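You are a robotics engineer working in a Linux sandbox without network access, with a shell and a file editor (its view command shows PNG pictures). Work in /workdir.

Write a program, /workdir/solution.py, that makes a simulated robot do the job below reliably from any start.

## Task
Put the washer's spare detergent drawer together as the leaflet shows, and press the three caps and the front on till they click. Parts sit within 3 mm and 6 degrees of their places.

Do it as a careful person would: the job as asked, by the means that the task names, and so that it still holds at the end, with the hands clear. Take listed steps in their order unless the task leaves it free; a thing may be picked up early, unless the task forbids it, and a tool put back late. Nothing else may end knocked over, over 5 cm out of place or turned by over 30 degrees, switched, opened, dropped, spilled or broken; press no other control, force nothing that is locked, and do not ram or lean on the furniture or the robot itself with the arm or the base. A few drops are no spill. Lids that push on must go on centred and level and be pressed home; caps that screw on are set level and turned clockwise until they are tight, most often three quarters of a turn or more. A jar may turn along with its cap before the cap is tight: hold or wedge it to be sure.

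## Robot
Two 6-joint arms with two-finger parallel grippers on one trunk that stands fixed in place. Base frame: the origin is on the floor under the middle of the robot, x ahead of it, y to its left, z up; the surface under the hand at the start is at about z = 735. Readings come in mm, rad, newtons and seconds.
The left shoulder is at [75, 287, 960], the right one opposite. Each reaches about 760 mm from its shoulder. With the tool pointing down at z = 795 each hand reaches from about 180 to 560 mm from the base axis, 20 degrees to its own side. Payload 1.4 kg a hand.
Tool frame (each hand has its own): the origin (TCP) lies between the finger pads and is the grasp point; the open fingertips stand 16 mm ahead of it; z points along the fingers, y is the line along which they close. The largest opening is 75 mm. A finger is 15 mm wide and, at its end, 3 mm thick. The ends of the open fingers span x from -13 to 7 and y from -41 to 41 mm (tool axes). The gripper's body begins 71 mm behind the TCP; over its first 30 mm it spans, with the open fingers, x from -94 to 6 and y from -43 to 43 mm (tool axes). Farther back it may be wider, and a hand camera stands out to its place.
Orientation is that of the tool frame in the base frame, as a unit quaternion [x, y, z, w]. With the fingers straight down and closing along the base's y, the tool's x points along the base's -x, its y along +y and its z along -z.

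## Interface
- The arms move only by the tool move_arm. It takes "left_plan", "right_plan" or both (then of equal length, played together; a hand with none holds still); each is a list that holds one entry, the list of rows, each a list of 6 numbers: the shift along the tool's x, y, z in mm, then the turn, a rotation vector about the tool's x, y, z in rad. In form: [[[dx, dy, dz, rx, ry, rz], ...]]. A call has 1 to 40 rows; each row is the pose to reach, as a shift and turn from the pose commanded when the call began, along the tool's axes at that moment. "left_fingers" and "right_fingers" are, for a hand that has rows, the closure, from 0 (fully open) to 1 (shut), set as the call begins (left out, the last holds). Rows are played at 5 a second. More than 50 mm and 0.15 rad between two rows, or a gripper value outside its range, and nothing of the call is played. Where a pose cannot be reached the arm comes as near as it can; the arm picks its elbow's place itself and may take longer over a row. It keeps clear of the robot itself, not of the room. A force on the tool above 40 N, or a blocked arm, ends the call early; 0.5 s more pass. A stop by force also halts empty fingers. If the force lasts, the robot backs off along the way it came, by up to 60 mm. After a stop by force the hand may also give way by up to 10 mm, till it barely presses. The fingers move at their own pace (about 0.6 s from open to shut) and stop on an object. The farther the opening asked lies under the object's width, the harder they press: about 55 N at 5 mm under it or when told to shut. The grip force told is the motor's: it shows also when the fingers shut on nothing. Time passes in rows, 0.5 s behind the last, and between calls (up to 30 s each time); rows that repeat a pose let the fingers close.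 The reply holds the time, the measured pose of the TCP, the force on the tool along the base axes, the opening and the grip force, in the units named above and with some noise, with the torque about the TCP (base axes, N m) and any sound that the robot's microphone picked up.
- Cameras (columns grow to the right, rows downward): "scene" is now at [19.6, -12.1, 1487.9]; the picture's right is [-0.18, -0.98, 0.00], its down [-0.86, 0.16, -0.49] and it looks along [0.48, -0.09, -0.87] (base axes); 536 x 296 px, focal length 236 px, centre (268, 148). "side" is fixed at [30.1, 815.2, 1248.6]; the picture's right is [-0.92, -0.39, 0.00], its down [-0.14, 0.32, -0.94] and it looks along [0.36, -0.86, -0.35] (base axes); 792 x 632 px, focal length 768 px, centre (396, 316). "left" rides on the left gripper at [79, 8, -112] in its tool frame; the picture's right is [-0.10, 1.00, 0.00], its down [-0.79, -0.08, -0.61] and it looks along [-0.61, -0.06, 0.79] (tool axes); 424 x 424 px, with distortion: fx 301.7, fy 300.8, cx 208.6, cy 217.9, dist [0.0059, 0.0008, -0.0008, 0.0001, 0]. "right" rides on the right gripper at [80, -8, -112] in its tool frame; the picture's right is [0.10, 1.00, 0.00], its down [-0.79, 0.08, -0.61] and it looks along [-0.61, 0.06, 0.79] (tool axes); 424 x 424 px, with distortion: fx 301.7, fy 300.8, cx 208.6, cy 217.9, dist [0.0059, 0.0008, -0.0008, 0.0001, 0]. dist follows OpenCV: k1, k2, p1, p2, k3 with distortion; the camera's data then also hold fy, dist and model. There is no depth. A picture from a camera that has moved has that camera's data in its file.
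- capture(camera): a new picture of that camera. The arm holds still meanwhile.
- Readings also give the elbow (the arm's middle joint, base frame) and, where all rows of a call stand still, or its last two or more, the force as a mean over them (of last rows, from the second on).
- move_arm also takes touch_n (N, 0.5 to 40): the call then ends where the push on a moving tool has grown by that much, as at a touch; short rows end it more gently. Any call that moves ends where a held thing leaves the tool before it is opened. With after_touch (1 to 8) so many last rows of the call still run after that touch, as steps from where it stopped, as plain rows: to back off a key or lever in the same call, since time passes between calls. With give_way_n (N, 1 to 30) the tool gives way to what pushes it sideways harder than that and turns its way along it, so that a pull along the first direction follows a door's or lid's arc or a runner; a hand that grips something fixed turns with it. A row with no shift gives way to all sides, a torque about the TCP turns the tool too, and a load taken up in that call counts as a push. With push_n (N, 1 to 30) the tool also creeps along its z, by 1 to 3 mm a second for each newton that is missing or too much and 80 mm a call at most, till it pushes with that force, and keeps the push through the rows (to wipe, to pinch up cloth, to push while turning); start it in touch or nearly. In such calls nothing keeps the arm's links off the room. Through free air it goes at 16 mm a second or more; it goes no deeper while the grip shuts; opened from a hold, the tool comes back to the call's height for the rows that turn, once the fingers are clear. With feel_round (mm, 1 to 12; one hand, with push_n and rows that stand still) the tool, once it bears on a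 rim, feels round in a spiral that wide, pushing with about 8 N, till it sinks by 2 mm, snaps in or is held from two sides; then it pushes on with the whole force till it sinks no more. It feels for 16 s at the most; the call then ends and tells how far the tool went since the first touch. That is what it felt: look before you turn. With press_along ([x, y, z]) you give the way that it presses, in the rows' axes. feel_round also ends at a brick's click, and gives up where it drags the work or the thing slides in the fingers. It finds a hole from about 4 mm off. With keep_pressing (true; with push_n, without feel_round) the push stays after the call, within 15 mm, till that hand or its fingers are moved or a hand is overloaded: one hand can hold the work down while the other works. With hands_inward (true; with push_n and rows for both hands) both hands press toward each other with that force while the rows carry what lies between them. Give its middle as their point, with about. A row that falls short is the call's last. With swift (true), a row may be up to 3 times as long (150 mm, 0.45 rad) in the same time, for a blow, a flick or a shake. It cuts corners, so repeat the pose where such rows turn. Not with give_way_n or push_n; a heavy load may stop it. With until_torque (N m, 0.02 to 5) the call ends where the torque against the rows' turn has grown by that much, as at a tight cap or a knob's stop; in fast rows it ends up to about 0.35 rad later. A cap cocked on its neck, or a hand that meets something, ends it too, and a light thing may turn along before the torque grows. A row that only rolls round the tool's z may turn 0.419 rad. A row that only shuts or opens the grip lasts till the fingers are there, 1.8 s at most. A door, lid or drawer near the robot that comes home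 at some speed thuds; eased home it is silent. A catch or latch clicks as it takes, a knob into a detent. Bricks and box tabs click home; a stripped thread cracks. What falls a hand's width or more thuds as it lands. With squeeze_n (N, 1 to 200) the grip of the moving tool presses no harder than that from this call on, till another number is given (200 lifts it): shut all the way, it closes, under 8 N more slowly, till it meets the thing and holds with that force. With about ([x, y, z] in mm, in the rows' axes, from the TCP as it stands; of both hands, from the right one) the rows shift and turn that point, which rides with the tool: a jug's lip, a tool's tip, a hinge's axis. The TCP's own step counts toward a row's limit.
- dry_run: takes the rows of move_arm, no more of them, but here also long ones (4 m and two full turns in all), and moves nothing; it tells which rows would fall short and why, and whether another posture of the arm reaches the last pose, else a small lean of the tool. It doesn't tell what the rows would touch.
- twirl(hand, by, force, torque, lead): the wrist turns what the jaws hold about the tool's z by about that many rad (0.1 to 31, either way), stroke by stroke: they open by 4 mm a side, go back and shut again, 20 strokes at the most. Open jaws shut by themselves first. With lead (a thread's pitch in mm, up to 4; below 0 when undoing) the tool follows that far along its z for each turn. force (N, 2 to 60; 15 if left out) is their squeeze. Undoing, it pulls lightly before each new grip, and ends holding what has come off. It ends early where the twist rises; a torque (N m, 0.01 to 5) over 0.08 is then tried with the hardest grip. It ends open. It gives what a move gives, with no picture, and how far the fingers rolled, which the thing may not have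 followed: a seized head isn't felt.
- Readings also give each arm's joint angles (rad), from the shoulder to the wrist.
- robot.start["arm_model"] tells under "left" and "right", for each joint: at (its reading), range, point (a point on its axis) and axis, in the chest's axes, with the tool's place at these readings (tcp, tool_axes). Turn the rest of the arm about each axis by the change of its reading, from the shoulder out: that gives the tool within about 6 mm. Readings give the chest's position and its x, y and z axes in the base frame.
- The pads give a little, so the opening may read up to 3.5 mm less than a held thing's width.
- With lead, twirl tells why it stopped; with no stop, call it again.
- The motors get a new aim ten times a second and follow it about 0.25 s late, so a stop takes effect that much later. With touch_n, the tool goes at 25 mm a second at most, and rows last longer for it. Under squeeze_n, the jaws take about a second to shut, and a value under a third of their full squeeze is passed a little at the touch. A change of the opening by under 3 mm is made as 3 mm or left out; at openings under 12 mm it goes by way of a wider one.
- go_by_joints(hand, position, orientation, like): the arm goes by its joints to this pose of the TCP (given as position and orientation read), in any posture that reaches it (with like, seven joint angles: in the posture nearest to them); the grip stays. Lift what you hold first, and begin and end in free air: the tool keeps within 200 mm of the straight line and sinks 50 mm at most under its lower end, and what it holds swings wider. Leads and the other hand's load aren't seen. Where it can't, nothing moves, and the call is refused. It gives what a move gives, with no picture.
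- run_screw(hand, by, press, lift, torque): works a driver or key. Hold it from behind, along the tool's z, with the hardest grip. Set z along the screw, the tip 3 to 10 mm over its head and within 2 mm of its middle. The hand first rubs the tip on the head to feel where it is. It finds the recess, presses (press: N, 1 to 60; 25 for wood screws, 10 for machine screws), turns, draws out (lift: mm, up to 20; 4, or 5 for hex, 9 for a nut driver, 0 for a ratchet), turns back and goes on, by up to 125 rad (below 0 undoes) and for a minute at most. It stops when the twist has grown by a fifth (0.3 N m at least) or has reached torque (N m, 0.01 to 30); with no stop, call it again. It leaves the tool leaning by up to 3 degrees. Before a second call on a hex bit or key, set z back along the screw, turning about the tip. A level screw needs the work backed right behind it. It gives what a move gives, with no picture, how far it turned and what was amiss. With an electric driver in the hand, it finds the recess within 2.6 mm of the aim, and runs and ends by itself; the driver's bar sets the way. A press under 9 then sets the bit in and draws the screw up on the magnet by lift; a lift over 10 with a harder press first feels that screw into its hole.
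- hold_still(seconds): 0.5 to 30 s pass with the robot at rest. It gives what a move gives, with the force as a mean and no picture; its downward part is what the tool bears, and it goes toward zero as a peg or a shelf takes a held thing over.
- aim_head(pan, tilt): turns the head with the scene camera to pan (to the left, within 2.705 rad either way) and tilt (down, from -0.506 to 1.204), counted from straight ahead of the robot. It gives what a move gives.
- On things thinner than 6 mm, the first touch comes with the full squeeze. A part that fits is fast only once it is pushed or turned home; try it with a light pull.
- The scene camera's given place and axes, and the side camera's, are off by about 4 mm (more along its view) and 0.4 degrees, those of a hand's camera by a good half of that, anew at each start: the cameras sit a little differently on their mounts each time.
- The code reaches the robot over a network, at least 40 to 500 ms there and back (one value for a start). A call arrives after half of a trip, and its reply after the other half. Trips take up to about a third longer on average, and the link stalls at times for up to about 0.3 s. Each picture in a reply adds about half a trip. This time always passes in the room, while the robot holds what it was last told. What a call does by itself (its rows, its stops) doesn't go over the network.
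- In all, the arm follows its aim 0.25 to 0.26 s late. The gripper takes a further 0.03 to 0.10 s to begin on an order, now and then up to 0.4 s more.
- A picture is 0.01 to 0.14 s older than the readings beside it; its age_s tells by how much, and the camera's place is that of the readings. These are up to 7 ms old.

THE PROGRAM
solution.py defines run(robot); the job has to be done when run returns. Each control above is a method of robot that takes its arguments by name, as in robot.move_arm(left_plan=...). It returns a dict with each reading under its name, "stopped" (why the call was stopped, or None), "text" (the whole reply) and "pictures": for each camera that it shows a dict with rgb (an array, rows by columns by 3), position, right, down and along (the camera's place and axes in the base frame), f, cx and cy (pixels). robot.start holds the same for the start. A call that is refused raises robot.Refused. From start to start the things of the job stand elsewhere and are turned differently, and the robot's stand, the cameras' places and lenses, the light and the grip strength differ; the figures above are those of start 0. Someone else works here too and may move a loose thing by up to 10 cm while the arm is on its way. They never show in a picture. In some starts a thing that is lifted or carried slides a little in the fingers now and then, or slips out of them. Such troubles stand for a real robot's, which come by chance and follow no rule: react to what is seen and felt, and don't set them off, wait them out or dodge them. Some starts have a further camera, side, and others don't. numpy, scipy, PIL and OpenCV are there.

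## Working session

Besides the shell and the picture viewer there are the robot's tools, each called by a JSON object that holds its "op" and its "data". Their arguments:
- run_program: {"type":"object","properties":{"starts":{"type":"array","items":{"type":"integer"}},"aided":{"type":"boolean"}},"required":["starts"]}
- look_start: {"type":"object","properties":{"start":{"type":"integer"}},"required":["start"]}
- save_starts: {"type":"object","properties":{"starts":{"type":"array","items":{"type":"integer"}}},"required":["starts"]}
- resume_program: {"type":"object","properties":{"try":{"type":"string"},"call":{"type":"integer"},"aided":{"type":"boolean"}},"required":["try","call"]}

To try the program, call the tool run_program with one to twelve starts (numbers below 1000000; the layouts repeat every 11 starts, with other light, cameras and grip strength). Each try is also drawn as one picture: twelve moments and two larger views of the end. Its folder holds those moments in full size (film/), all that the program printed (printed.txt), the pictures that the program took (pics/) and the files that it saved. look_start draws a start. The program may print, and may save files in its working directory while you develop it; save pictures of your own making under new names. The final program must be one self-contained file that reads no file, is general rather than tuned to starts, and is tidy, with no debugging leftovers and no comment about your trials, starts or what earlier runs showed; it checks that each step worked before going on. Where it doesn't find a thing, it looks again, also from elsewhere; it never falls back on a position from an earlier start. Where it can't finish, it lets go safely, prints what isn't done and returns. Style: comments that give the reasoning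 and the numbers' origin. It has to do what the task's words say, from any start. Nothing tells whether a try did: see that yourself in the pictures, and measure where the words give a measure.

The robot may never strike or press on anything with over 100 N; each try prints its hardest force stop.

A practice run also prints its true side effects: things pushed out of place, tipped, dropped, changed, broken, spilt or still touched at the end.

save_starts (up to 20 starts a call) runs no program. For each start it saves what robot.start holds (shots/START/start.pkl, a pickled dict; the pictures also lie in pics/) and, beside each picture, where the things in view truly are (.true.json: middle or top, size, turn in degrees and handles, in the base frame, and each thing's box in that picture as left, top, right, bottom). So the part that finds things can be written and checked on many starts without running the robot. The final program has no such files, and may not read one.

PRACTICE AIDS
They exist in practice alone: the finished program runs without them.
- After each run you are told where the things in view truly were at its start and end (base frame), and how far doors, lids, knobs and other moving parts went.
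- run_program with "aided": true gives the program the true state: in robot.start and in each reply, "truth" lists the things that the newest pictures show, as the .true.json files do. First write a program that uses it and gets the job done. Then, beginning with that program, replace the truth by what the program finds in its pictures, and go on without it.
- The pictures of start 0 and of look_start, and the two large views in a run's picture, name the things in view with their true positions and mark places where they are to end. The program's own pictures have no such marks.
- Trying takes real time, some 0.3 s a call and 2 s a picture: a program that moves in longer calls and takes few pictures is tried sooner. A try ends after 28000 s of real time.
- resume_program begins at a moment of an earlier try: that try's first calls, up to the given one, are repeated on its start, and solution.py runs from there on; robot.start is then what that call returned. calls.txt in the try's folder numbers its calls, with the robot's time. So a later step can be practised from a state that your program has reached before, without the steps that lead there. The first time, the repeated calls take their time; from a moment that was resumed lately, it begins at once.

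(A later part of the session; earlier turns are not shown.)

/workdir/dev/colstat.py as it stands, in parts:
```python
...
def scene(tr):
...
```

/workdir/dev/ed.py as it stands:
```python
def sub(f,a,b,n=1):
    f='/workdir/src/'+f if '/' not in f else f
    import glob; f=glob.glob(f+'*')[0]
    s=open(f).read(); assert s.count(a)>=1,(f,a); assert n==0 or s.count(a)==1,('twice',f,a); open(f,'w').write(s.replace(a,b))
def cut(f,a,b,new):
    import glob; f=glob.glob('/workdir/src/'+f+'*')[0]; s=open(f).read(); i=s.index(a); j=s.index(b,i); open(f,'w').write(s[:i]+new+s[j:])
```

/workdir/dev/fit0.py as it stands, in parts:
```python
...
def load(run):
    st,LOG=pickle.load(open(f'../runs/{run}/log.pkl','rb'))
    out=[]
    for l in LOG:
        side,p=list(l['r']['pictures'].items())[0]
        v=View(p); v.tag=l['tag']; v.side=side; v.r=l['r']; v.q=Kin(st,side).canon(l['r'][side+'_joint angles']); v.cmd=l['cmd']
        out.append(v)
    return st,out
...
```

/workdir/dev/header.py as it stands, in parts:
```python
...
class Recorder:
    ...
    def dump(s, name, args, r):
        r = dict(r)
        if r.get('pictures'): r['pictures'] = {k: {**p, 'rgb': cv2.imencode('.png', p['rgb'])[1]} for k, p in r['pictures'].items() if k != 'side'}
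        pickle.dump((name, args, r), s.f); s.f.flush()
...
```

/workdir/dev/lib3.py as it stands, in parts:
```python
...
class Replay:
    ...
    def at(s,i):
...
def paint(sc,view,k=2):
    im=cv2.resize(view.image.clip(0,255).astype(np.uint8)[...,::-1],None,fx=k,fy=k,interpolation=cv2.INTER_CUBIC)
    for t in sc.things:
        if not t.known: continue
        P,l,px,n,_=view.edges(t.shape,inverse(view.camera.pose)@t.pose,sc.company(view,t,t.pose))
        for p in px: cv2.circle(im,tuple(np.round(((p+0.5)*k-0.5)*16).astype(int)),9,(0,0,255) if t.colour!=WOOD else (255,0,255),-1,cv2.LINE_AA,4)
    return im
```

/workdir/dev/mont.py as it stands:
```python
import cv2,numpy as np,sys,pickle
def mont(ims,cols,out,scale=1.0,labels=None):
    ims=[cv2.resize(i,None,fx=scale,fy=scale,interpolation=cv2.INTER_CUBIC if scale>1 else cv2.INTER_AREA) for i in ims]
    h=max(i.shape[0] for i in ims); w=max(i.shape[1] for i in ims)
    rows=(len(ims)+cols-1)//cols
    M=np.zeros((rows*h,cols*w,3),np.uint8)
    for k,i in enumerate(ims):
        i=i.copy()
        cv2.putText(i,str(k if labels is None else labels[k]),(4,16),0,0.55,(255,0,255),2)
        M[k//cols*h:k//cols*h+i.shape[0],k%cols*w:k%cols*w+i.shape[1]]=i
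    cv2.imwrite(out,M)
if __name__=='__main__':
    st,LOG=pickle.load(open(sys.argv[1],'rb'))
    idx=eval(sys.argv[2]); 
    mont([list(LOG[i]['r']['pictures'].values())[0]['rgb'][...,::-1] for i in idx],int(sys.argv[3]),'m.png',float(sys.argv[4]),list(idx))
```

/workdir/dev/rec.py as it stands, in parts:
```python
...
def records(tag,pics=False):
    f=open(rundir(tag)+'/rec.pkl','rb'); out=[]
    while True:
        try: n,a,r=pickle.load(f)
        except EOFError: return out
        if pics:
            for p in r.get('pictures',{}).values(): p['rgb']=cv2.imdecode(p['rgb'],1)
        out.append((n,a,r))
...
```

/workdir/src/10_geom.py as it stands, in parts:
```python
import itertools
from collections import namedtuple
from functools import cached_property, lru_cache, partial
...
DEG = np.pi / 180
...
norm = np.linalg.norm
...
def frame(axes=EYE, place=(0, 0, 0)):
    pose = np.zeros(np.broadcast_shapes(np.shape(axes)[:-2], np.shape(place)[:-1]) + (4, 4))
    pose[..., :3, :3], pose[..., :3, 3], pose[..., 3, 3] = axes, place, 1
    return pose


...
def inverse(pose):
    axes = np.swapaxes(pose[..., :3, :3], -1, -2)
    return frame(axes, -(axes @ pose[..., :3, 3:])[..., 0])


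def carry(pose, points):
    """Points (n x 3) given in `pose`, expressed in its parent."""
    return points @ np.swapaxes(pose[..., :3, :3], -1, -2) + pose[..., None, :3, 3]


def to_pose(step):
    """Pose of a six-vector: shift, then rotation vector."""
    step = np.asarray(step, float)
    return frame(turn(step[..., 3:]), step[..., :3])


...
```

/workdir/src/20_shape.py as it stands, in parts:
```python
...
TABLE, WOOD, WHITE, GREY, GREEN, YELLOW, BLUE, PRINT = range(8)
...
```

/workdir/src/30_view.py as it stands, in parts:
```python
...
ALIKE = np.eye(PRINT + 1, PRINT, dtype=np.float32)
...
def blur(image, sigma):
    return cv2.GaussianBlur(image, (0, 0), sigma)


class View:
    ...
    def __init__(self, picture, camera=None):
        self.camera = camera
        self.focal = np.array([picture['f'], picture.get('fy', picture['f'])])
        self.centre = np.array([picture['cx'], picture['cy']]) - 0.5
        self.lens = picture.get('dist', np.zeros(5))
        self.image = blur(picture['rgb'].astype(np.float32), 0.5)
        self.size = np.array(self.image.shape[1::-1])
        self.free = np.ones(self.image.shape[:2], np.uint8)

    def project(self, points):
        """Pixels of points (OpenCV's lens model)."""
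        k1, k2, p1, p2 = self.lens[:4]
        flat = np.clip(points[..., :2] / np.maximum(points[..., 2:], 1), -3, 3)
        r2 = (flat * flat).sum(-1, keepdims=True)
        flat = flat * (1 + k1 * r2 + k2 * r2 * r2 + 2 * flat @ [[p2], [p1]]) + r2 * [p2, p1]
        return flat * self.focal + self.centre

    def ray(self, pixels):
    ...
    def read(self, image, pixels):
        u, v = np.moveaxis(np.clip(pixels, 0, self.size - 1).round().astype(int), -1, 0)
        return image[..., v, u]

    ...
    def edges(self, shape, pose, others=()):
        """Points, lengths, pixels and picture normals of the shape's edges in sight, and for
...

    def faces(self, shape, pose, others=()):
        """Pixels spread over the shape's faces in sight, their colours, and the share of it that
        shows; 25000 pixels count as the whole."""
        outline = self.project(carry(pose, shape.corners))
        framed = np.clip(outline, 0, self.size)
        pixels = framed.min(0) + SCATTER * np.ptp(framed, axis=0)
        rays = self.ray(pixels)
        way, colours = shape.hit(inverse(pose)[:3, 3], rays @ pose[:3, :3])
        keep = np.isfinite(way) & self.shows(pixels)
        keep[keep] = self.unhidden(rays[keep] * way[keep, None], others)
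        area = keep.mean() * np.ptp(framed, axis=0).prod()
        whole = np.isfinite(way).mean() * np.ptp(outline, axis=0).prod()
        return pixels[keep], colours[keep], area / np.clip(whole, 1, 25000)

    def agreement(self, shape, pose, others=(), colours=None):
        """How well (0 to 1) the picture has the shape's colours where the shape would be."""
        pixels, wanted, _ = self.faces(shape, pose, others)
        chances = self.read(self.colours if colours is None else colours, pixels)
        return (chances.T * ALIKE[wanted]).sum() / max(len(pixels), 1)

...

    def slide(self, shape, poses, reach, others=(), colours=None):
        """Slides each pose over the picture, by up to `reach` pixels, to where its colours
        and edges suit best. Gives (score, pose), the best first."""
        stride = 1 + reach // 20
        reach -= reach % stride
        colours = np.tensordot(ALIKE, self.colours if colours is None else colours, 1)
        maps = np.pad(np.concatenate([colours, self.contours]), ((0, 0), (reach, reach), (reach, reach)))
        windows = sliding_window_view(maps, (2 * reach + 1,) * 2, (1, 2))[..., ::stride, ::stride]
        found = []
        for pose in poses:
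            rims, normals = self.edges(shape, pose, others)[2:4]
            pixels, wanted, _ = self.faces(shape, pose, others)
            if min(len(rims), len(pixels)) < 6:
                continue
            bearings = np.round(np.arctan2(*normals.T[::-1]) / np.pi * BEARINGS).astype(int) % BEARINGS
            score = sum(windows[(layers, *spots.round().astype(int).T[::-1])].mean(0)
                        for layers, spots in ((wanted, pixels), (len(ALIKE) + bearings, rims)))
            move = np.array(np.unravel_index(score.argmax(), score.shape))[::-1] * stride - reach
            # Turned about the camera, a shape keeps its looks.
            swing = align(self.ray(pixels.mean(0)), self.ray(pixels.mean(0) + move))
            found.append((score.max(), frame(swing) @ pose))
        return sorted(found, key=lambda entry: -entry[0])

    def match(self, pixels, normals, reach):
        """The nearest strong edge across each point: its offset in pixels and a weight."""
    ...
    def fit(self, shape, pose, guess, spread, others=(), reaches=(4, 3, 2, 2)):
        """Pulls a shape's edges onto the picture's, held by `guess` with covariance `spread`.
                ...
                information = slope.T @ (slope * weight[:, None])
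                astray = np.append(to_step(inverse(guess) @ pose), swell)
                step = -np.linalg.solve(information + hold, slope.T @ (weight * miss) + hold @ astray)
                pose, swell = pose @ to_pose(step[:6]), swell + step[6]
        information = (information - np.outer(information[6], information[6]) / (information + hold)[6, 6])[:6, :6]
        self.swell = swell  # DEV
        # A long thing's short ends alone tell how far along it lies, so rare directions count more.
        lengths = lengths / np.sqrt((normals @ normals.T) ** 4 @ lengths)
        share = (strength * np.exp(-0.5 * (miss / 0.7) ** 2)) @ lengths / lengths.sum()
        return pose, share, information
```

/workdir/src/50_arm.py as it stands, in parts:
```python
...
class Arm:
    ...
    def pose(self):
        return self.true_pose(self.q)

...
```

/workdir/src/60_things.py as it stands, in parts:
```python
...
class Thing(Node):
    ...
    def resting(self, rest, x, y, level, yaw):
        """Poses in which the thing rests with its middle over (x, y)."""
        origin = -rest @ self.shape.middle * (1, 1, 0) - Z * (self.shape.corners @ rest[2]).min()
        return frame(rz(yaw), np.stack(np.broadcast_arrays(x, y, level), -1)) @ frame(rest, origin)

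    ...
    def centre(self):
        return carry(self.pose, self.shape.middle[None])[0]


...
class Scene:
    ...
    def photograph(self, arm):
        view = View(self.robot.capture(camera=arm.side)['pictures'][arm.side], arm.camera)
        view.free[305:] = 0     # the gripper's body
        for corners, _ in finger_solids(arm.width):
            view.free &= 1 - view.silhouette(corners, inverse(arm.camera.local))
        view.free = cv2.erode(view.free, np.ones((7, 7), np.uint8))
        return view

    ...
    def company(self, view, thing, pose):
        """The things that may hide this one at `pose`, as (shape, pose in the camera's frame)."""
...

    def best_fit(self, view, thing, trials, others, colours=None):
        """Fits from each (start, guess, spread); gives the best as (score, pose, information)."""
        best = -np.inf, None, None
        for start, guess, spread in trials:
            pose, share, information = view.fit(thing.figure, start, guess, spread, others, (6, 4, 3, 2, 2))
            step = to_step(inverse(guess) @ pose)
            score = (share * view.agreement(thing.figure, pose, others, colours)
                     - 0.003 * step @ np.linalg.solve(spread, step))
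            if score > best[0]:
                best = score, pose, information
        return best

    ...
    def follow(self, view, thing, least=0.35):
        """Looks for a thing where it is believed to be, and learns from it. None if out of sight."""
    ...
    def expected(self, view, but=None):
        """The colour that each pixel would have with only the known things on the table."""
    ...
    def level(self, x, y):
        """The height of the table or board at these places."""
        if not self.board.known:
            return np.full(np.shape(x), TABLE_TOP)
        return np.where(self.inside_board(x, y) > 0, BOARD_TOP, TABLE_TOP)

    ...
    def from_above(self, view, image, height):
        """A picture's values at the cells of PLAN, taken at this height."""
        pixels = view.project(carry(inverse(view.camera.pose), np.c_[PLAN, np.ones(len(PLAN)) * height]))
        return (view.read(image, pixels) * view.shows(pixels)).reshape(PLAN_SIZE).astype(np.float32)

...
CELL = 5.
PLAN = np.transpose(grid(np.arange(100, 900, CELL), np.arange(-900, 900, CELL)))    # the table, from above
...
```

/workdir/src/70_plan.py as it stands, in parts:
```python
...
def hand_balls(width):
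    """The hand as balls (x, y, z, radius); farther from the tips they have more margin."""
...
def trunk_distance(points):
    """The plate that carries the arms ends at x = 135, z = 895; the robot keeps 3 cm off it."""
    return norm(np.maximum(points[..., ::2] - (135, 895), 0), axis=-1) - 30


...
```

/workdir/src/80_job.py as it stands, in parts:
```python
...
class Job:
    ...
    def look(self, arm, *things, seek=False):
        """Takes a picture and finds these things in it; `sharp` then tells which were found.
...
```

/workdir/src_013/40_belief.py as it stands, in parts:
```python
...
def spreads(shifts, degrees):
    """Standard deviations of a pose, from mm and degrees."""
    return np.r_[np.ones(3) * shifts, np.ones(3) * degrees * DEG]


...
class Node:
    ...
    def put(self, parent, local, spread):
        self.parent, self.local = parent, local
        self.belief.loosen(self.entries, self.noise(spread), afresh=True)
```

View /workdir/m.png

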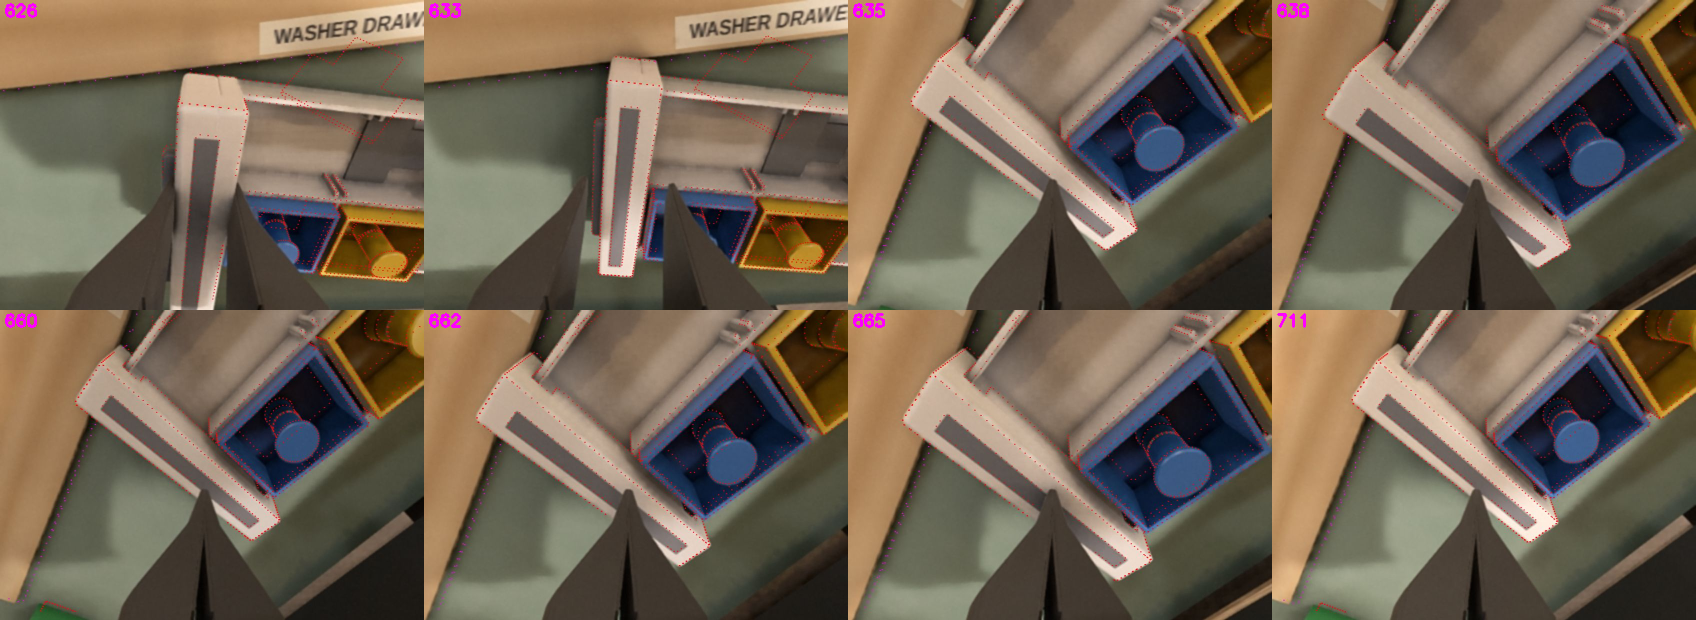

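```bash
cd /workdir && export OMP_NUM_THREADS=1; grep -h -o "row [0-9]*: the arm would[^)]*" runs/*/log.txt | sed 's/row [0-9]*: //' | sort | uniq -c | sort -rn | head; grep -l "would meet" runs/*/log.txt; python3 - <<'E'
import sys; sys.path.insert(0,'dev')
from lib3 import *
for tag in sorted(glob.glob('runs/01[1-5]*')):
    t='%d:%s'%(int(tag[5:8]),tag.split('start')[1])
    R=records(t); low=[]
    for i,(n,a,r) in enumerate(R):
        if n!='move_arm' or 'refused' in r: continue
        s='left' if 'left_plan' in a else 'right'
        P=frame(Rotation.from_quat(r[s+'_orientation']).as_matrix(),r[s+'_position'])
        b=hand_balls(0)[:16]; d=trunk_distance(carry(P,b[:,:3]))-b[:,3]
        if 'would meet' in r['text']: print(t,i,s,P[:3,3],P[:3,0],P[:3,2],'gap',d.min().round(1),d.argmin(),r[s+'_elbow'],[l for l in r['text'].split('\n') if 'would' in l][0][-60:])
        else: low.append((round(d.min(),1),i,int(d.argmin()),s,P[:3,3]))
    print('   ',t,min(low,key=lambda x:x[0]))
E
```

```text
      1 the arm would meet the robot's body; short by 6.0 mm and 0.017 rad
      1 the arm would meet the robot's body; short by 4.0 mm and 0.0 rad
      1 the arm would meet the robot's body; short by 3.0 mm and 0.0 rad
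      1 the arm would meet the robot's body; short by 11.0 mm and 0.0 rad
runs/012_start3/log.txt
runs/013_start3/log.txt
runs/015_start17/log.txt
    11:0 (np.float64(36.1), 30, 3, 'right', array([280. , -33.5, 774.1]))
    11:1 (np.float64(15.3), 428, 15, 'right', array([ 332.5, -381.6,  781. ]))
    11:10 (np.float64(13.8), 87, 15, 'right', array([284.2, -30.2, 791.6]))
    11:2 (np.float64(-1.7), 30, 15, 'left', array([277.7, -48.7, 773.3]))
    11:3 (np.float64(24.6), 147, 15, 'right', array([305.7,  39.1, 815.8]))
    11:4 (np.float64(26.3), 118, 15, 'right', array([259.7, -28.6, 827.4]))
    11:5 (np.float64(-6.5), 32, 0, 'left', array([278.9, -45.4, 816.9]))
    11:6 (np.float64(33.2), 103, 15, 'right', array([300.8, -46.5, 821.4]))
    11:7 (np.float64(9.5), 113, 15, 'right', array([282.1,  78.4, 821.4]))
    11:8 (np.float64(52.1), 32, 11, 'right', array([295.5, -56.4, 806.6]))
    11:9 (np.float64(6.1), 99, 15, 'right', array([284. , -63.9, 791.2]))
    12:0 (np.float64(-3.9), 352, 15, 'right', array([242.1, -18.2, 819.6]))
12:3 234 left [308.1 350.1 794.2] [-0.73 -0.45 -0.52] [ 0.45  0.25 -0.86] gap 3.2 15 [77.1, 302.1, 1224.1] m would meet the robot's body; short by 11.0 mm and 0.0 rad)
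    12:3 (np.float64(-6.2), 179, 8, 'left', array([230.2,  72.7, 805.3]))
    12:4 (np.float64(-13.9), 351, 15, 'right', array([231.2,  14.1, 825.2]))
    12:7 (np.float64(-17.6), 85, 15, 'right', array([267.7,  69.5, 830.2]))
    13:0 (np.float64(-4.9), 302, 15, 'right', array([238.8, -23.3, 821.5]))
13:3 527 right [278.2 137.1 811.1] [ 0.88 -0.47  0.03] [ 0.04  0.01 -1.  ] gap -3.9 3 [145.1, -76.0, 1106.9] rm would meet the robot's body; short by 3.0 mm and 0.0 rad)
    13:3 (np.float64(-4.5), 521, 3, 'right', array([277.9, 138.1, 812.5]))
    13:4 (np.float64(16.5), 88, 15, 'right', array([255.3, -30.3, 822.4]))
    13:7 (np.float64(-16.3), 88, 15, 'right', array([270.6,  67.4, 829.1]))
    15:11 (np.float64(-12.6), 238, 15, 'left', array([221.6,  54.2, 793.4]))
    15:12 (np.float64(-13.3), 628, 15, 'right', array([239.2, -11.8, 824.7]))
    15:13 (np.float64(3.4), 30, 15, 'left', array([282.8, -56.1, 773.5]))
    15:14 (np.float64(-2.9), 208, 8, 'left', array([231.3, -87.1, 811.2]))
    15:15 (np.float64(11.0), 69, 15, 'right', array([247.4,  51.4, 829.7]))
    15:16 (np.float64(3.7), 558, 3, 'left', array([310. , 502.5, 873.4]))
15:17 331 left [237.4 -93.4 814.1] [ 0.26  0.96 -0.07] [ 0.01 -0.07 -1.  ] gap -13.9 0 [136.8, 102.1, 1141.0] rm would meet the robot's body; short by 4.0 mm and 0.0 rad)
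15:17 365 left [238.3 -97.8 813.8] [ 0.26  0.96 -0.07] [-0.   -0.07 -1.  ] gap -12.2 0 [139.0, 98.9, 1137.0]  would meet the robot's body; short by 6.0 mm and 0.017 rad)
    15:17 (np.float64(-13.9), 300, 15, 'left', array([196.4, 488.6, 775.8]))
    15:18 (np.float64(-3.5), 53, 15, 'right', array([283.4, -23.4, 832.8]))
    15:19 (np.float64(2.0), 813, 0, 'left', array([ 264.9, -106.1,  813. ]))
    15:20 (np.float64(-0.1), 168, 15, 'right', array([255.2, 160.8, 780.8]))
    15:21 (np.float64(-3.1), 78, 15, 'right', array([276.3, -26. , 823.2]))
```

```bash
cd /workdir && export OMP_NUM_THREADS=1; cat > dev/t22.py <<'E'
from lib3 import *
cases=[(11,98),(12,56),(14,93),(15,75),(15,109),(16,57),(17,116),(18,58),(18,80),(19,84),(19,125),(21,57)]
ims=[]; last=None
for s,i in cases:
    if s!=last: rp=Replay('15:%d'%s); last=s
    i=min(rp.snaps,key=lambda k:abs(k-i)); arm,things=rp.at(i); v=rp.scene.photograph(arm)
    c=v.colours; im=np.dstack([c[WHITE],c[GREY],c[WOOD]])*255
    ims.append(im[:310].astype(np.uint8))
    t=[x for x in rp.truth if 'ivider' in x['name'] and x['tilt']>2]
    for x in t:
        p=v.project(carry(inverse(arm.camera.pose),np.array([x['centre']],float)))[0].round().astype(int)
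        print(s,i,v.image[p[1]-3:p[1]+4,p[0]-3:p[0]+4].mean((0,1)).round(), c[:,p[1],p[0]].round(2))
mont(ims,4,'/workdir/m.png',1.0,['%d:%d'%c for c in cases])
E
cd dev && python3 t22.py
```

```text
11 98 [138. 136. 130.] [0.   0.   0.38 0.6  0.   0.   0.01]
12 56 [97. 84. 72.] [0.   0.   0.01 0.99 0.   0.   0.  ]
14 93 [112. 102.  86.] [0.   0.   0.12 0.88 0.   0.   0.  ]
15 75 [154. 143. 134.] [0.   0.   0.63 0.36 0.   0.   0.  ]
15 109 [131. 121. 113.] [0.   0.   0.19 0.79 0.   0.   0.  ]
15 109 [153. 143. 133.] [0.   0.   0.65 0.34 0.   0.   0.  ]
16 57 [135. 136. 137.] [0.   0.   0.24 0.57 0.01 0.   0.16]
17 116 [151. 135. 122.] [0.   0.01 0.32 0.66 0.   0.01 0.  ]
18 58 [157. 157. 159.] [0.   0.01 0.5  0.35 0.   0.   0.12]
18 80 [193. 192. 192.] [0.   0.01 0.85 0.09 0.   0.   0.04]
18 80 [191. 190. 191.] [0.   0.01 0.84 0.09 0.   0.   0.04]
19 84 [124. 122. 116.] [0.   0.   0.2  0.78 0.   0.   0.01]
19 125 [79. 75. 68.] [0.   0.   0.05 0.93 0.01 0.   0.  ]
19 125 [113. 112. 106.] [0.   0.   0.12 0.85 0.   0.   0.01]
21 57 [154. 151. 143.] [0.   0.   0.66 0.33 0.   0.   0.  ]
```

View /workdir/m.png

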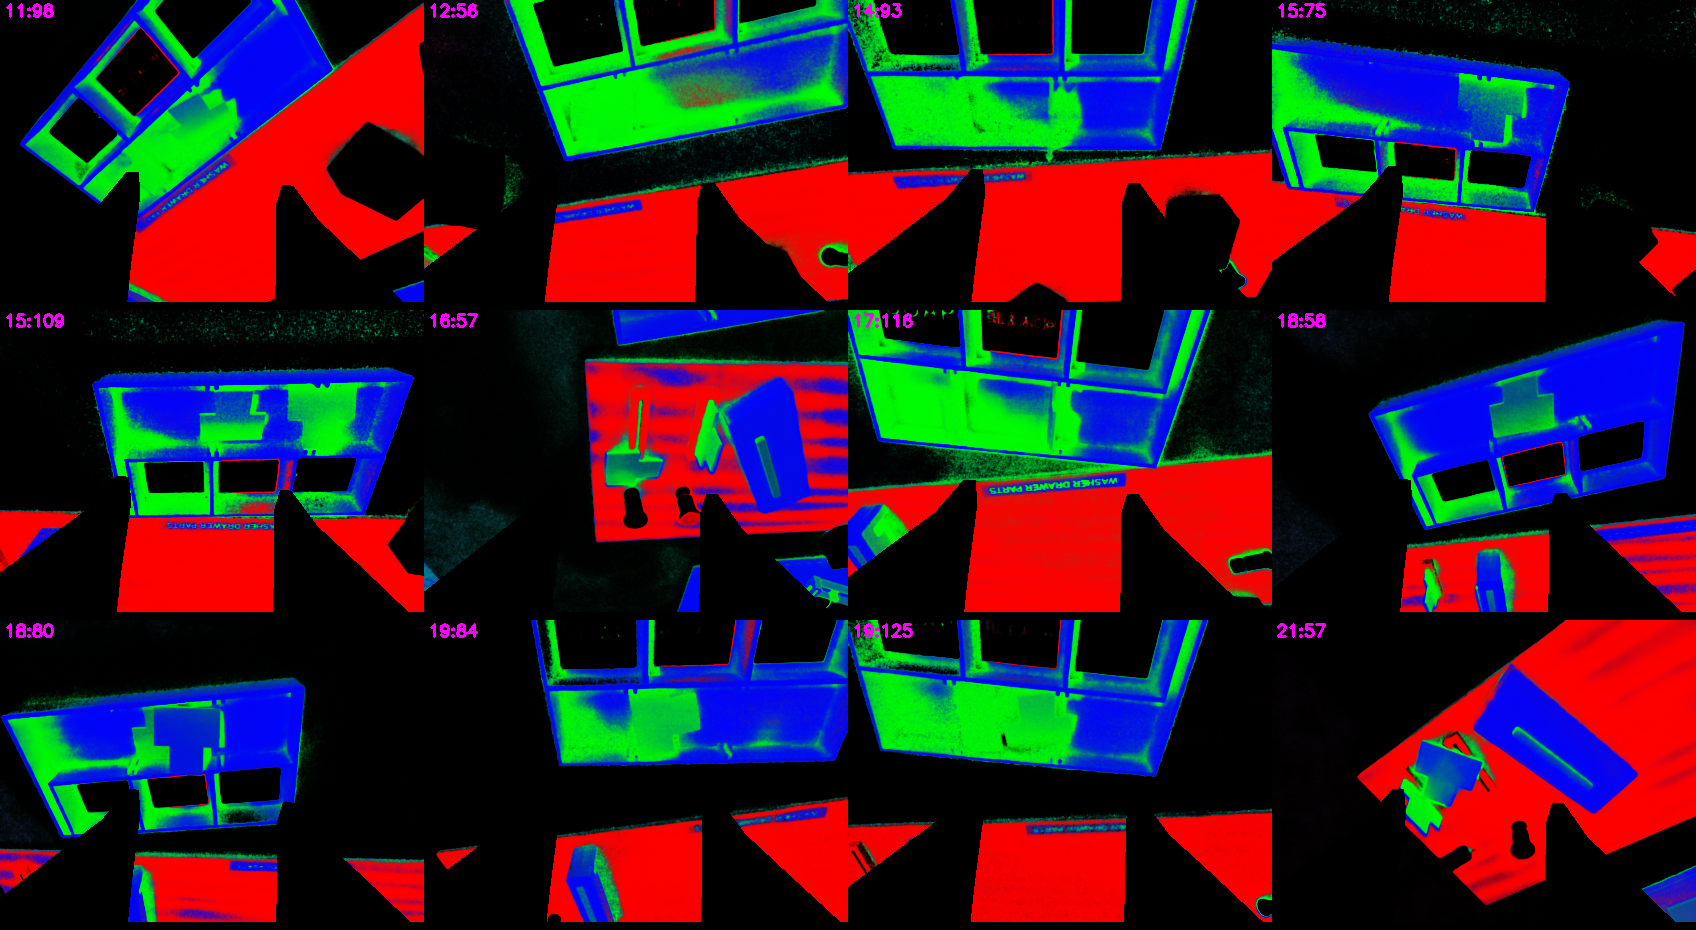

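```bash
cd /workdir && export OMP_NUM_THREADS=1; cp -r src src_015; cat dev/ed.py; cat > dev/mkdrop.py <<'E'
# collects looks at dropped parts: (run:start, call, part number)
from lib3 import *
import re
cases=[]
for d in sorted(sum((glob.glob('/workdir/runs/%03d_*'%int(n)) for n in sys.argv[1:]),[])):
    tag='%d:%s'%(int(d.split('/')[-1][:3]),d.split('start')[1]); rp=Replay(tag); log=open(d+'/log.txt').read().split('\n')
    lost={}; count={}
    for l in log:
        m=re.match(r'\s*(\d+)\s+\d+\s+(.*)',l)
        if not m: continue
        i,t=int(m[1]),m[2]
        if t.startswith('hunt') and i in rp.snaps:
            arm,things=rp.at(i); p=things[-1]
            if not rp.seek or p.name not in t: continue
            tr=[x for x in rp.truth if (('ivider' in x['name']) if 'divider' in p.name else all(k in x['name'] for k in p.name.split()))]
            if 'divider' in p.name:
                o=[q for q in rp.scene.dividers if q is not p][0]
                if o.known and tr:
                    k=min(tr,key=lambda x:norm(x['centre']-o.centre))
                    if norm(k['centre']-o.centre)<12: tr.remove(k)
            tr=[x for x in tr if norm((x['centre']-p.centre)[:2])<130]
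            key=(p.name,tuple(np.round(np.array(tr[0]['centre'])/4)) if tr else None)
            count[key]=count.get(key,0)+1
            if count[key]<=3: cases.append((tag,i,rp.scene.parts.index(p),p.name,not p.known,tr))
pickle.dump(cases,open('/workdir/dev/drops.pkl','wb'))
from collections import Counter
print(len(cases),Counter((c[3].split()[-1],c[4],bool(c[5])) for c in cases))
E
cd dev && python3 mkdrop.py 15
```

```text
def sub(f,a,b,n=1):
    f='/workdir/src/'+f if '/' not in f else f
    import glob; f=glob.glob(f+'*')[0]
    s=open(f).read(); assert s.count(a)>=1,(f,a); assert n==0 or s.count(a)==1,('twice',f,a); open(f,'w').write(s.replace(a,b))
def cut(f,a,b,new):
    import glob; f=glob.glob('/workdir/src/'+f+'*')[0]; s=open(f).read(); i=s.index(a); j=s.index(b,i); open(f,'w').write(s[:i]+new+s[j:])
185 Counter({('divider', True, True): 39, ('insert', False, True): 38, ('cap', False, True): 25, ('divider', True, False): 23, ('insert', True, True): 20, ('divider', False, True): 11, ('cap', True, True): 10, ('front', False, True): 9, ('front', True, True): 5, ('shell', True, True): 3, ('shell', False, True): 2})
```

```bash
cd /workdir/dev && export OMP_NUM_THREADS=1; cat > t_drop.py <<'E'
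# python3 t_drop.py FILTER [half]: replays searches for dropped parts
import lib3
from lib3 import *
cases=pickle.load(open('/workdir/dev/drops.pkl','rb')); flt=sys.argv[1]; half=int(sys.argv[2]) if len(sys.argv)>2 else None
cases=[c for c in cases if eval(flt,dict(name=c[3],lost=c[4],there=bool(c[5]),tag=c[0],i=c[1]))]
if half is not None: cases=cases[:len(cases)//2] if half==0 else cases[len(cases)//2:]
logs=[]; lib3.LOG=lambda *a:logs.append(a)
last=None; ims=[]; labs=[]; from collections import Counter; tally=Counter()
for tag,i,n,name,lost,tr in cases:
    if tag!=last: rp=Replay(tag); last=tag
    arm,things=rp.at(i); p=things[-1]; logs.clear(); t0=time.process_time()
    ok=rp.job.look(arm,*things,seek=True); dt=time.process_time()-t0
    tilt=np.arccos(np.clip(p.pose[2,2],-1,1))/DEG
    e=min([(norm(x['centre']-p.centre),abs(x['tilt']-tilt),x['tilt']) for x in tr]+[(999,99,-1)])
    res='miss' if not ok and tr else 'none' if not ok else 'good' if e[0]<7 and e[1]<9 else 'WRONG'
    tally[res]+=1
    if res not in('good','none') or len(cases)<14:
        print(tag,i,name,res,'err %.0f tilt %.0f/%.0f'%(e[0],tilt,e[2]),'%.0fs'%dt,[a[2:] for a in logs if 'hunt' in a[0]],flush=True)
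        v=rp.scene.photograph(arm); im=paint(rp.scene,v,2)
        c=v.project(carry(inverse(arm.camera.pose),np.array([tr[0]['centre'] if tr else p.centre],float)))[0]*2
        c=np.clip(c,190,[848-190,640-190]).astype(int); ims.append(im[c[1]-190:c[1]+190,c[0]-190:c[0]+190]); labs.append('%s:%d %s'%(tag,i,res))
    tally['time']+=round(dt)
print(dict(tally))
if ims: mont(ims[:18],6,'/workdir/m%s.png'%('' if half is None else half),0.8,labs[:18])
E
(python3 t_drop.py "lost" 0 > o0.txt 2>&1 & python3 t_drop.py "lost" 1 > o1.txt 2>&1; wait); cut -c1-110 o0.txt o1.txt
```

```text
15:11 98 second divider miss err 23 tilt 0/54 5s [(0.35, False, ())]
15:11 101 second divider miss err 23 tilt 0/54 5s [(0.35, False, ())]
15:11 106 second divider miss err 83 tilt 0/54 5s [(0.35, False, ())]
15:11 115 second divider WRONG err 999 tilt 136/-1 5s [(np.float64(0.39), True, (True,))]
15:11 143 yellow insert WRONG err 16 tilt 139/34 10s [(np.float64(0.38), True, (True,))]
15:11 165 green insert WRONG err 13 tilt 100/101 2s [(np.float64(0.56), True, (False,))]
15:12 56 first divider miss err 33 tilt 0/103 5s [(0.35, False, ())]
15:12 58 first divider miss err 33 tilt 0/103 5s [(0.35, False, ())]
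15:12 63 first divider miss err 49 tilt 0/103 5s [(0.35, False, ())]
15:12 363 yellow cap WRONG err 10 tilt 4/0 4s [(np.float64(0.49), True, (False,))]
15:14 93 second divider miss err 7 tilt 0/46 6s [(0.35, False, ())]
15:14 96 second divider miss err 7 tilt 0/46 5s [(0.35, False, ())]
15:15 75 first divider miss err 21 tilt 0/62 5s [(0.35, False, ())]
15:15 78 first divider miss err 21 tilt 0/62 5s [(0.35, False, ())]
15:15 83 first divider miss err 44 tilt 0/62 5s [(0.35, False, ())]
15:15 86 first divider WRONG err 999 tilt 55/-1 5s [(np.float64(0.38), True, (True,))]
15:15 109 second divider miss err 25 tilt 0/62 5s [(0.35, False, ())]
15:15 111 second divider miss err 25 tilt 0/62 5s [(0.35, False, ())]
15:15 116 second divider miss err 80 tilt 0/62 5s [(0.35, False, ())]
15:15 119 second divider miss err 44 tilt 0/62 5s [(0.35, False, ())]
15:15 178 second divider miss err 80 tilt 0/62 5s [(0.35, False, ())]
15:15 217 first divider miss err 80 tilt 0/62 5s [(0.35, False, ())]
15:15 293 green insert miss err 33 tilt 0/26 8s [(0.35, False, ())]
15:15 295 green insert miss err 33 tilt 0/26 9s [(0.35, False, ())]
15:16 190 green insert WRONG err 8 tilt 9/10 1s [(np.float64(0.65), True, (False,))]
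15:17 33 shell miss err 19 tilt 0/0 8s [(0.35, False, ())]
15:17 36 shell WRONG err 9 tilt 0/0 1s [(np.float64(0.71), True, (False,))]
15:17 116 second divider miss err 8 tilt 0/3 6s [(0.35, False, ())]
15:17 118 second divider miss err 8 tilt 0/3 5s [(0.35, False, ())]
15:17 123 second divider WRONG err 57 tilt 128/3 2s [(np.float64(0.59), True, (True,))]
15:17 207 yellow insert WRONG err 12 tilt 1/0 0s [(np.float64(0.8), True, (False,))]
{'miss': 22, 'time': 220, 'none': 9, 'WRONG': 9, 'good': 10}
15:17 399 blue cap WRONG err 10 tilt 84/85 0s [(np.float64(0.74), True, (False,))]
15:17 421 yellow cap WRONG err 7 tilt 86/85 1s [(np.float64(0.7), True, (False,))]
15:17 515 yellow cap WRONG err 10 tilt 84/85 0s [(np.float64(0.65), True, (False,))]
15:17 606 front miss err 14 tilt 0/0 16s [(0.35, False, ())]
15:18 58 second divider WRONG err 158 tilt 125/80 6s [(np.float64(0.44), True, (True,))]
15:18 80 first divider WRONG err 102 tilt 54/66 5s [(np.float64(0.39), True, (True,))]
15:18 205 second divider miss err 73 tilt 0/66 5s [(0.35, False, ())]
15:18 252 second divider miss err 90 tilt 0/80 6s [(0.35, False, ())]
15:18 255 second divider miss err 73 tilt 0/66 5s [(0.35, False, ())]
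15:18 372 yellow insert WRONG err 8 tilt 1/0 0s [(np.float64(0.8), True, (False,))]
15:18 418 blue insert WRONG err 12 tilt 1/0 1s [(np.float64(0.86), True, (False,))]
15:18 833 front WRONG err 7 tilt 79/76 8s [(np.float64(0.64), True, (True,))]
15:19 84 first divider miss err 32 tilt 0/98 5s [(0.35, False, ())]
15:19 86 first divider miss err 32 tilt 0/98 5s [(0.35, False, ())]
15:19 91 first divider miss err 73 tilt 0/98 5s [(0.35, False, ())]
15:19 125 second divider miss err 27 tilt 0/65 5s [(0.35, False, ())]
15:19 128 second divider miss err 27 tilt 0/65 5s [(0.35, False, ())]
15:19 137 second divider miss err 102 tilt 0/65 5s [(0.35, False, ())]
15:19 149 second divider WRONG err 999 tilt 4/-1 2s [(np.float64(0.36), True, (True,))]
15:19 175 first divider miss err 102 tilt 0/65 5s [(0.35, False, ())]
15:19 199 front WRONG err 8 tilt 7/0 1s [(np.float64(0.67), True, (False,))]
15:19 215 second divider miss err 102 tilt 0/65 5s [(0.35, False, ())]
15:19 286 second divider miss err 117 tilt 0/79 5s [(0.35, False, ())]
15:19 312 first divider miss err 117 tilt 0/79 5s [(0.35, False, ())]
15:19 361 second divider miss err 117 tilt 0/79 5s [(0.35, False, ())]
15:19 384 yellow insert WRONG err 10 tilt 1/0 0s [(np.float64(0.71), True, (False,))]
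15:19 609 yellow cap WRONG err 7 tilt 83/85 0s [(np.float64(0.66), True, (False,))]
15:20 182 blue insert WRONG err 28 tilt 96/13 11s [(np.float64(0.35), True, (True,))]
15:21 57 first divider WRONG err 13 tilt 90/90 6s [(np.float64(0.43), True, (False,))]
15:21 352 yellow cap WRONG err 8 tilt 87/86 0s [(np.float64(0.78), True, (False,))]
{'WRONG': 15, 'time': 178, 'miss': 15, 'good': 9, 'none': 11}
```

```bash
cd /workdir/dev && export OMP_NUM_THREADS=1; python3 - <<'E'
from ed import *
sub('10',"import itertools\nfrom collections","import copy\nimport itertools\nfrom collections")
# views: a toned-down copy instead of colour arguments
sub('30',"""        self.free = np.ones(self.image.shape[:2], np.uint8)
""","""        self.free = np.ones(self.image.shape[:2], np.uint8)
        self.worth = np.ones(self.image.shape[:2], np.float32)      # what an edge counts for at each pixel

    def toned_down(self, colours, edges=0.):
        \"\"\"A copy in which these shares of the colours and edges don't count.\"\"\"
        view = copy.copy(self)
        view.colours, view.contours = self.colours * (1 - colours), self.contours * (1 - edges)
        view.worth = self.worth - edges
        return view
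""")
sub('30',"def agreement(self, shape, pose, others=(), colours=None):","def agreement(self, shape, pose, others=()):")
sub('30',"chances = self.read(self.colours if colours is None else colours, pixels)\n        return (chances.T * ALIKE[wanted]).sum()","return (self.read(self.colours, pixels).T * ALIKE[wanted]).sum()")
cut('30',"    def slide(","        windows = ",'''    def slide(self, shape, poses, reach, others=(), leeway=0):
        """Slides each pose over the picture, by up to `reach` pixels, to where its colours and
        edges suit best; an edge may be `leeway` pixels off. Gives (score, pose), the best first."""
        stride = 1 + reach // 20
        reach -= reach % stride
        contours = [blur(cv2.dilate(layer, np.ones((leeway + 1,) * 2)), leeway / 2 + 0.1) for layer in self.contours]
        maps = np.concatenate([np.tensordot(ALIKE, self.colours, 1), contours])
        maps = np.pad(maps, ((0, 0), (reach, reach), (reach, reach)))
''')
sub('30',"share = (strength * np.exp(-0.5 * (miss / 0.7) ** 2)) @ lengths / lengths.sum()","share = (strength * self.read(self.worth, pixels) * np.exp(-0.5 * (miss / 0.7) ** 2)) @ lengths / lengths.sum()")
sub('30',"""    def faces(self""","""    def drawing(self, shape, pose, others=()):
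        \"\"\"The pixels on and next to the shape's edges.\"\"\"
        points, lengths, pixels, normals, _ = self.edges(shape, pose, others)
        half = normals[:, ::-1] * (1, -1) * (0.5 * lengths * self.focal[0] / carry(pose, points)[:, 2])[:, None]
        strokes = np.stack([pixels - half, pixels + half], 1).round().astype(np.int32)
        return cv2.polylines(np.zeros_like(self.free), list(strokes), False, 1, 4)

    def faces(self""")
sub('60',"def best_fit(self, view, thing, trials, others, colours=None):","def best_fit(self, view, thing, trials, others):")
sub('60',"view.agreement(thing.figure, pose, others, colours)","view.agreement(thing.figure, pose, others)")
E
cat > t23.py <<'E'
import lib3
from lib3 import *
PAR=dict(n=900,keeps=((60,8,12,4),(16,12,6,2),(8,8,3,1)),edge=0.7,col=0.25,spots=3,plain=2.5)
PAR.update(eval(sys.argv[3]) if len(sys.argv)>3 else {})
def rummage(self, view, thing, within):
    into=inverse(view.camera.pose); rng=np.random.default_rng(0)
    known=[t for t in self.things if t.known and t is not thing]
    rims=np.max([view.drawing(t.shape,into@t.pose,self.company(view,t,t.pose)) for t in known],0).astype(np.float32)
    exp=np.moveaxis(ALIKE[self.expected(view,thing)],-1,0)
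    rest=view.toned_down(PAR['col']*exp,PAR['edge']*rims)
    own=np.tensordot(ALIKE[thing.colour],view.colours,1)
    busy=view.contours.max(0)
    clue=own*((1-exp[thing.colour])**2*0.3+busy*(1-rims))
    size=np.sqrt(np.prod(np.sort(thing.shape.half)[1:]))
    patch=self.from_above(view,clue,self.level(*PLAN.T)+20)*(self.top>0)
    patch=blur(patch,0.7*size/CELL); patch.flat[norm(PLAN-thing.centre[:2],axis=1)>within]=0
    best=(0,None); info=[]
    for _ in range(PAR['spots']):
        x,y=PLAN[patch.argmax()]; patch.flat[norm(PLAN-(x,y),axis=1)<1.3*size]=0
        n=PAR['n']//(3 if len(thing.symmetries)>2 else 1)
        poses=np.array([into@thing.resting(r,x,y,self.level(x,y)+30*rng.random()**2,0.) for r in Rotation.random(n,rng).as_matrix()])
        others=self.company(view,thing,view.camera.pose@poses[0])
        reach=int((0.7*size+8)*view.focal[0]/norm(poses[0,:3,3])); mid=frame(place=thing.shape.middle)
        hide=()
        for keep,each,jit,lee in PAR['keeps']:
            found=rest.slide(thing.shape,poses,reach,hide,lee)[:keep]; hide=others
            if not found: break
            base=np.array([p for _,p in found])
            j=rng.normal(size=(each,len(base),6))*spreads(0.7*jit,jit); j[0]=0
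            poses=(base@mid@to_pose(j)@inverse(mid)).reshape(-1,4,4); reach=int(2*jit)+2
        if not found: continue
        for _,pose in rest.slide(thing.shape,poses,4,others)[:5]:
            pose,share,_=rest.fit(thing.shape,pose,pose,np.diag(spreads(6,8)**2),others,(4,3,2,2))
            px,_,vis=view.faces(thing.shape,pose,others)
            stray=view.read(busy*(1-view.drawing(thing.shape,pose,others)),px).mean() if len(px) else 1
            low=carry(view.camera.pose@pose,thing.shape.corners)[:,2].min()-self.level(x,y)
            ag=rest.agreement(thing.shape,pose,others)
            score=share*(0.3+0.7*ag)*min(vis/0.6,1)*max(1-PAR['plain']*stray,0)*np.exp(-(min(low+4,0)/8)**2-(max(low-40,0)/8)**2)
            if score>best[0]: best=score,view.camera.pose@pose,np.round([share,ag,vis,stray,low],2)
    return best
cases=pickle.load(open('/workdir/dev/drops.pkl','rb')); flt=sys.argv[1]; half=int(sys.argv[2])
cases=[c for c in cases if eval(flt,dict(name=c[3],lost=c[4],there=bool(c[5]),tag=c[0],i=c[1]))]
if half<2: cases=cases[:len(cases)//2] if half==0 else cases[len(cases)//2:]
last=None; ims=[]; labs=[]
for tag,i,n,name,lost,tr in cases:
    if tag!=last: rp=Replay(tag); last=tag
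    arm,things=rp.at(i); p=things[-1]; sc=rp.scene; t0=time.process_time(); v=sc.photograph(arm)
    for t in things[:-1]: sc.follow(v,t)
    for d in sc.dividers:
        if d is not p and d.parent is None: d.known=False
    best=rummage(sc,v,p,130); dt=time.process_time()-t0
    if best[1] is None: print(tag,i,'nothing'); continue
    p.put(None,best[1],spreads(8,12)); p.known=True
    tilt=np.arccos(np.clip(p.pose[2,2],-1,1))/DEG
    if 'divider' in name: tr=[x for x in rp.truth if 'ivider' in x['name']]
    e=min([(norm(x['centre']-p.centre),abs(x['tilt']-tilt),x['tilt']) for x in tr]+[(999,99,-1)])
    res='good' if e[0]<13 and e[1]<9 else 'WRONG'
    print(tag,i,name[:8],res,'%.2f'%best[0],best[2],'err %.0f tilt %.0f/%.0f'%(e[0],tilt,e[2]),'%.0fs'%dt,flush=True)
    im=paint(sc,v,2); c=v.project(carry(inverse(arm.camera.pose),p.centre[None]))[0]*2
    c=np.clip(c,190,[848-190,640-190]).astype(int); ims.append(im[c[1]-190:c[1]+190,c[0]-190:c[0]+190]); labs.append('%s:%d %s %.2f'%(tag,i,res,best[0]))
mont(ims[:18],6,'/workdir/m%d.png'%half,0.8,labs[:18])
E
F="lost and there and 'divider' in name"; (python3 t23.py "$F" 0 > o0.txt 2>&1 & python3 t23.py "$F" 1 > o1.txt 2>&1; wait); cut -c1-110 o0.txt o1.txt
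```

```text
15:11 98 second d WRONG 0.43 [0.54 0.71 0.97 0.   5.67] err 61 tilt 101/54 7s
15:11 101 second d WRONG 0.60 [ 0.67  0.85  0.63  0.   16.81] err 35 tilt 142/0 7s
15:11 106 second d WRONG 0.48 [ 0.6   0.83  0.94  0.   -6.46] err 64 tilt 19/54 7s
15:12 56 first di WRONG 0.48 [ 0.53  0.87  1.    0.   16.02] err 69 tilt 98/103 7s
15:12 58 first di WRONG 0.41 [ 0.48  0.79  0.9   0.   -2.72] err 25 tilt 120/103 7s
15:12 63 first di good 0.48 [ 0.73  0.86  0.94  0.11 -4.45] err 10 tilt 97/103 7s
15:14 93 second d WRONG 0.52 [ 0.62  0.82  1.    0.01 15.06] err 36 tilt 27/46 7s
15:14 96 second d WRONG 0.43 [ 0.56  0.79  0.98  0.04 -0.2 ] err 49 tilt 35/0 7s
15:14 101 second d good 0.52 [0.73 0.76 1.   0.06 0.73] err 6 tilt 46/46 7s
15:15 75 first di WRONG 0.53 [ 0.64  0.8   1.    0.02 18.27] err 120 tilt 22/62 7s
15:15 78 first di WRONG 0.39 [ 0.47  0.82  1.    0.   -5.99] err 23 tilt 10/62 7s
15:15 83 first di WRONG 0.38 [ 0.54  0.75  1.    0.06 -1.44] err 24 tilt 7/62 7s
15:15 109 second d WRONG 0.46 [ 0.56  0.78  1.    0.01 -0.09] err 70 tilt 66/62 7s
15:15 111 second d WRONG 0.42 [ 0.49  0.84  1.    0.   -5.25] err 35 tilt 71/62 6s
15:15 116 second d WRONG 0.42 [ 0.49  0.82  0.75  0.01 12.49] err 34 tilt 102/62 7s
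15:15 119 second d WRONG 0.42 [ 0.51  0.74  1.    0.   -1.75] err 26 tilt 119/62 7s
15:15 178 second d WRONG 0.62 [0.69 0.85 1.   0.   5.33] err 112 tilt 87/62 7s
15:15 217 first di WRONG 0.42 [ 0.53  0.72  1.    0.   25.4 ] err 55 tilt 118/62 7s
15:16 57 second d good 0.39 [ 0.68  0.71  1.    0.12 -1.97] err 5 tilt 90/90 10s
15:17 116 second d WRONG 0.46 [0.54 0.85 1.   0.02 8.15] err 33 tilt 100/3 7s
15:17 118 second d WRONG 0.47 [ 0.55  0.84  1.    0.01 -4.13] err 58 tilt 126/3 7s
15:17 123 second d WRONG 0.37 [ 0.53  0.74  0.52  0.   -1.24] err 8 tilt 149/3 7s
15:18 58 second d WRONG 0.37 [0.56 0.6  1.   0.04 1.82] err 30 tilt 159/80 7s
15:18 80 first di WRONG 0.55 [0.69 0.85 1.   0.04 4.  ] err 69 tilt 126/80 7s
15:18 205 second d WRONG 0.44 [ 0.53  0.77  1.    0.   -2.39] err 32 tilt 69/66 6s
15:18 252 second d WRONG 0.34 [ 0.44  0.67  0.89  0.   -2.  ] err 17 tilt 120/80 7s
15:18 255 second d WRONG 0.37 [ 0.55  0.53  1.    0.   37.69] err 63 tilt 93/66 7s
15:19 84 first di WRONG 0.42 [ 0.53  0.76  0.97  0.02 -0.27] err 83 tilt 119/98 7s
15:19 86 first di WRONG 0.41 [ 0.67  0.83  0.8   0.07 -7.56] err 16 tilt 92/98 7s
15:19 91 first di WRONG 0.34 [ 0.42  0.83  1.    0.03 -2.99] err 58 tilt 114/98 7s
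15:19 125 second d WRONG 0.36 [0.44 0.79 0.98 0.02 8.59] err 32 tilt 93/65 7s
15:19 128 second d WRONG 0.42 [ 0.53  0.81  1.    0.04 18.72] err 41 tilt 55/65 7s
15:19 137 second d good 0.44 [0.73 0.77 1.   0.11 5.73] err 7 tilt 64/65 7s
15:19 175 first di WRONG 0.24 [  0.5    0.82   0.97   0.   -10.2 ] err 63 tilt 17/65 7s
15:19 215 second d good 0.44 [0.73 0.76 1.   0.11 6.  ] err 7 tilt 64/65 7s
15:19 286 second d WRONG 0.47 [ 0.54  0.81  0.95  0.   -4.77] err 66 tilt 112/79 6s
15:19 312 first di WRONG 0.34 [0.42 0.78 0.97 0.01 4.4 ] err 70 tilt 46/79 7s
15:19 361 second d WRONG 0.41 [ 0.47  0.79  1.    0.   -3.94] err 58 tilt 126/79 7s
15:21 57 first di good 0.33 [ 0.52  0.65  1.    0.06 11.61] err 6 tilt 90/90 7s
```

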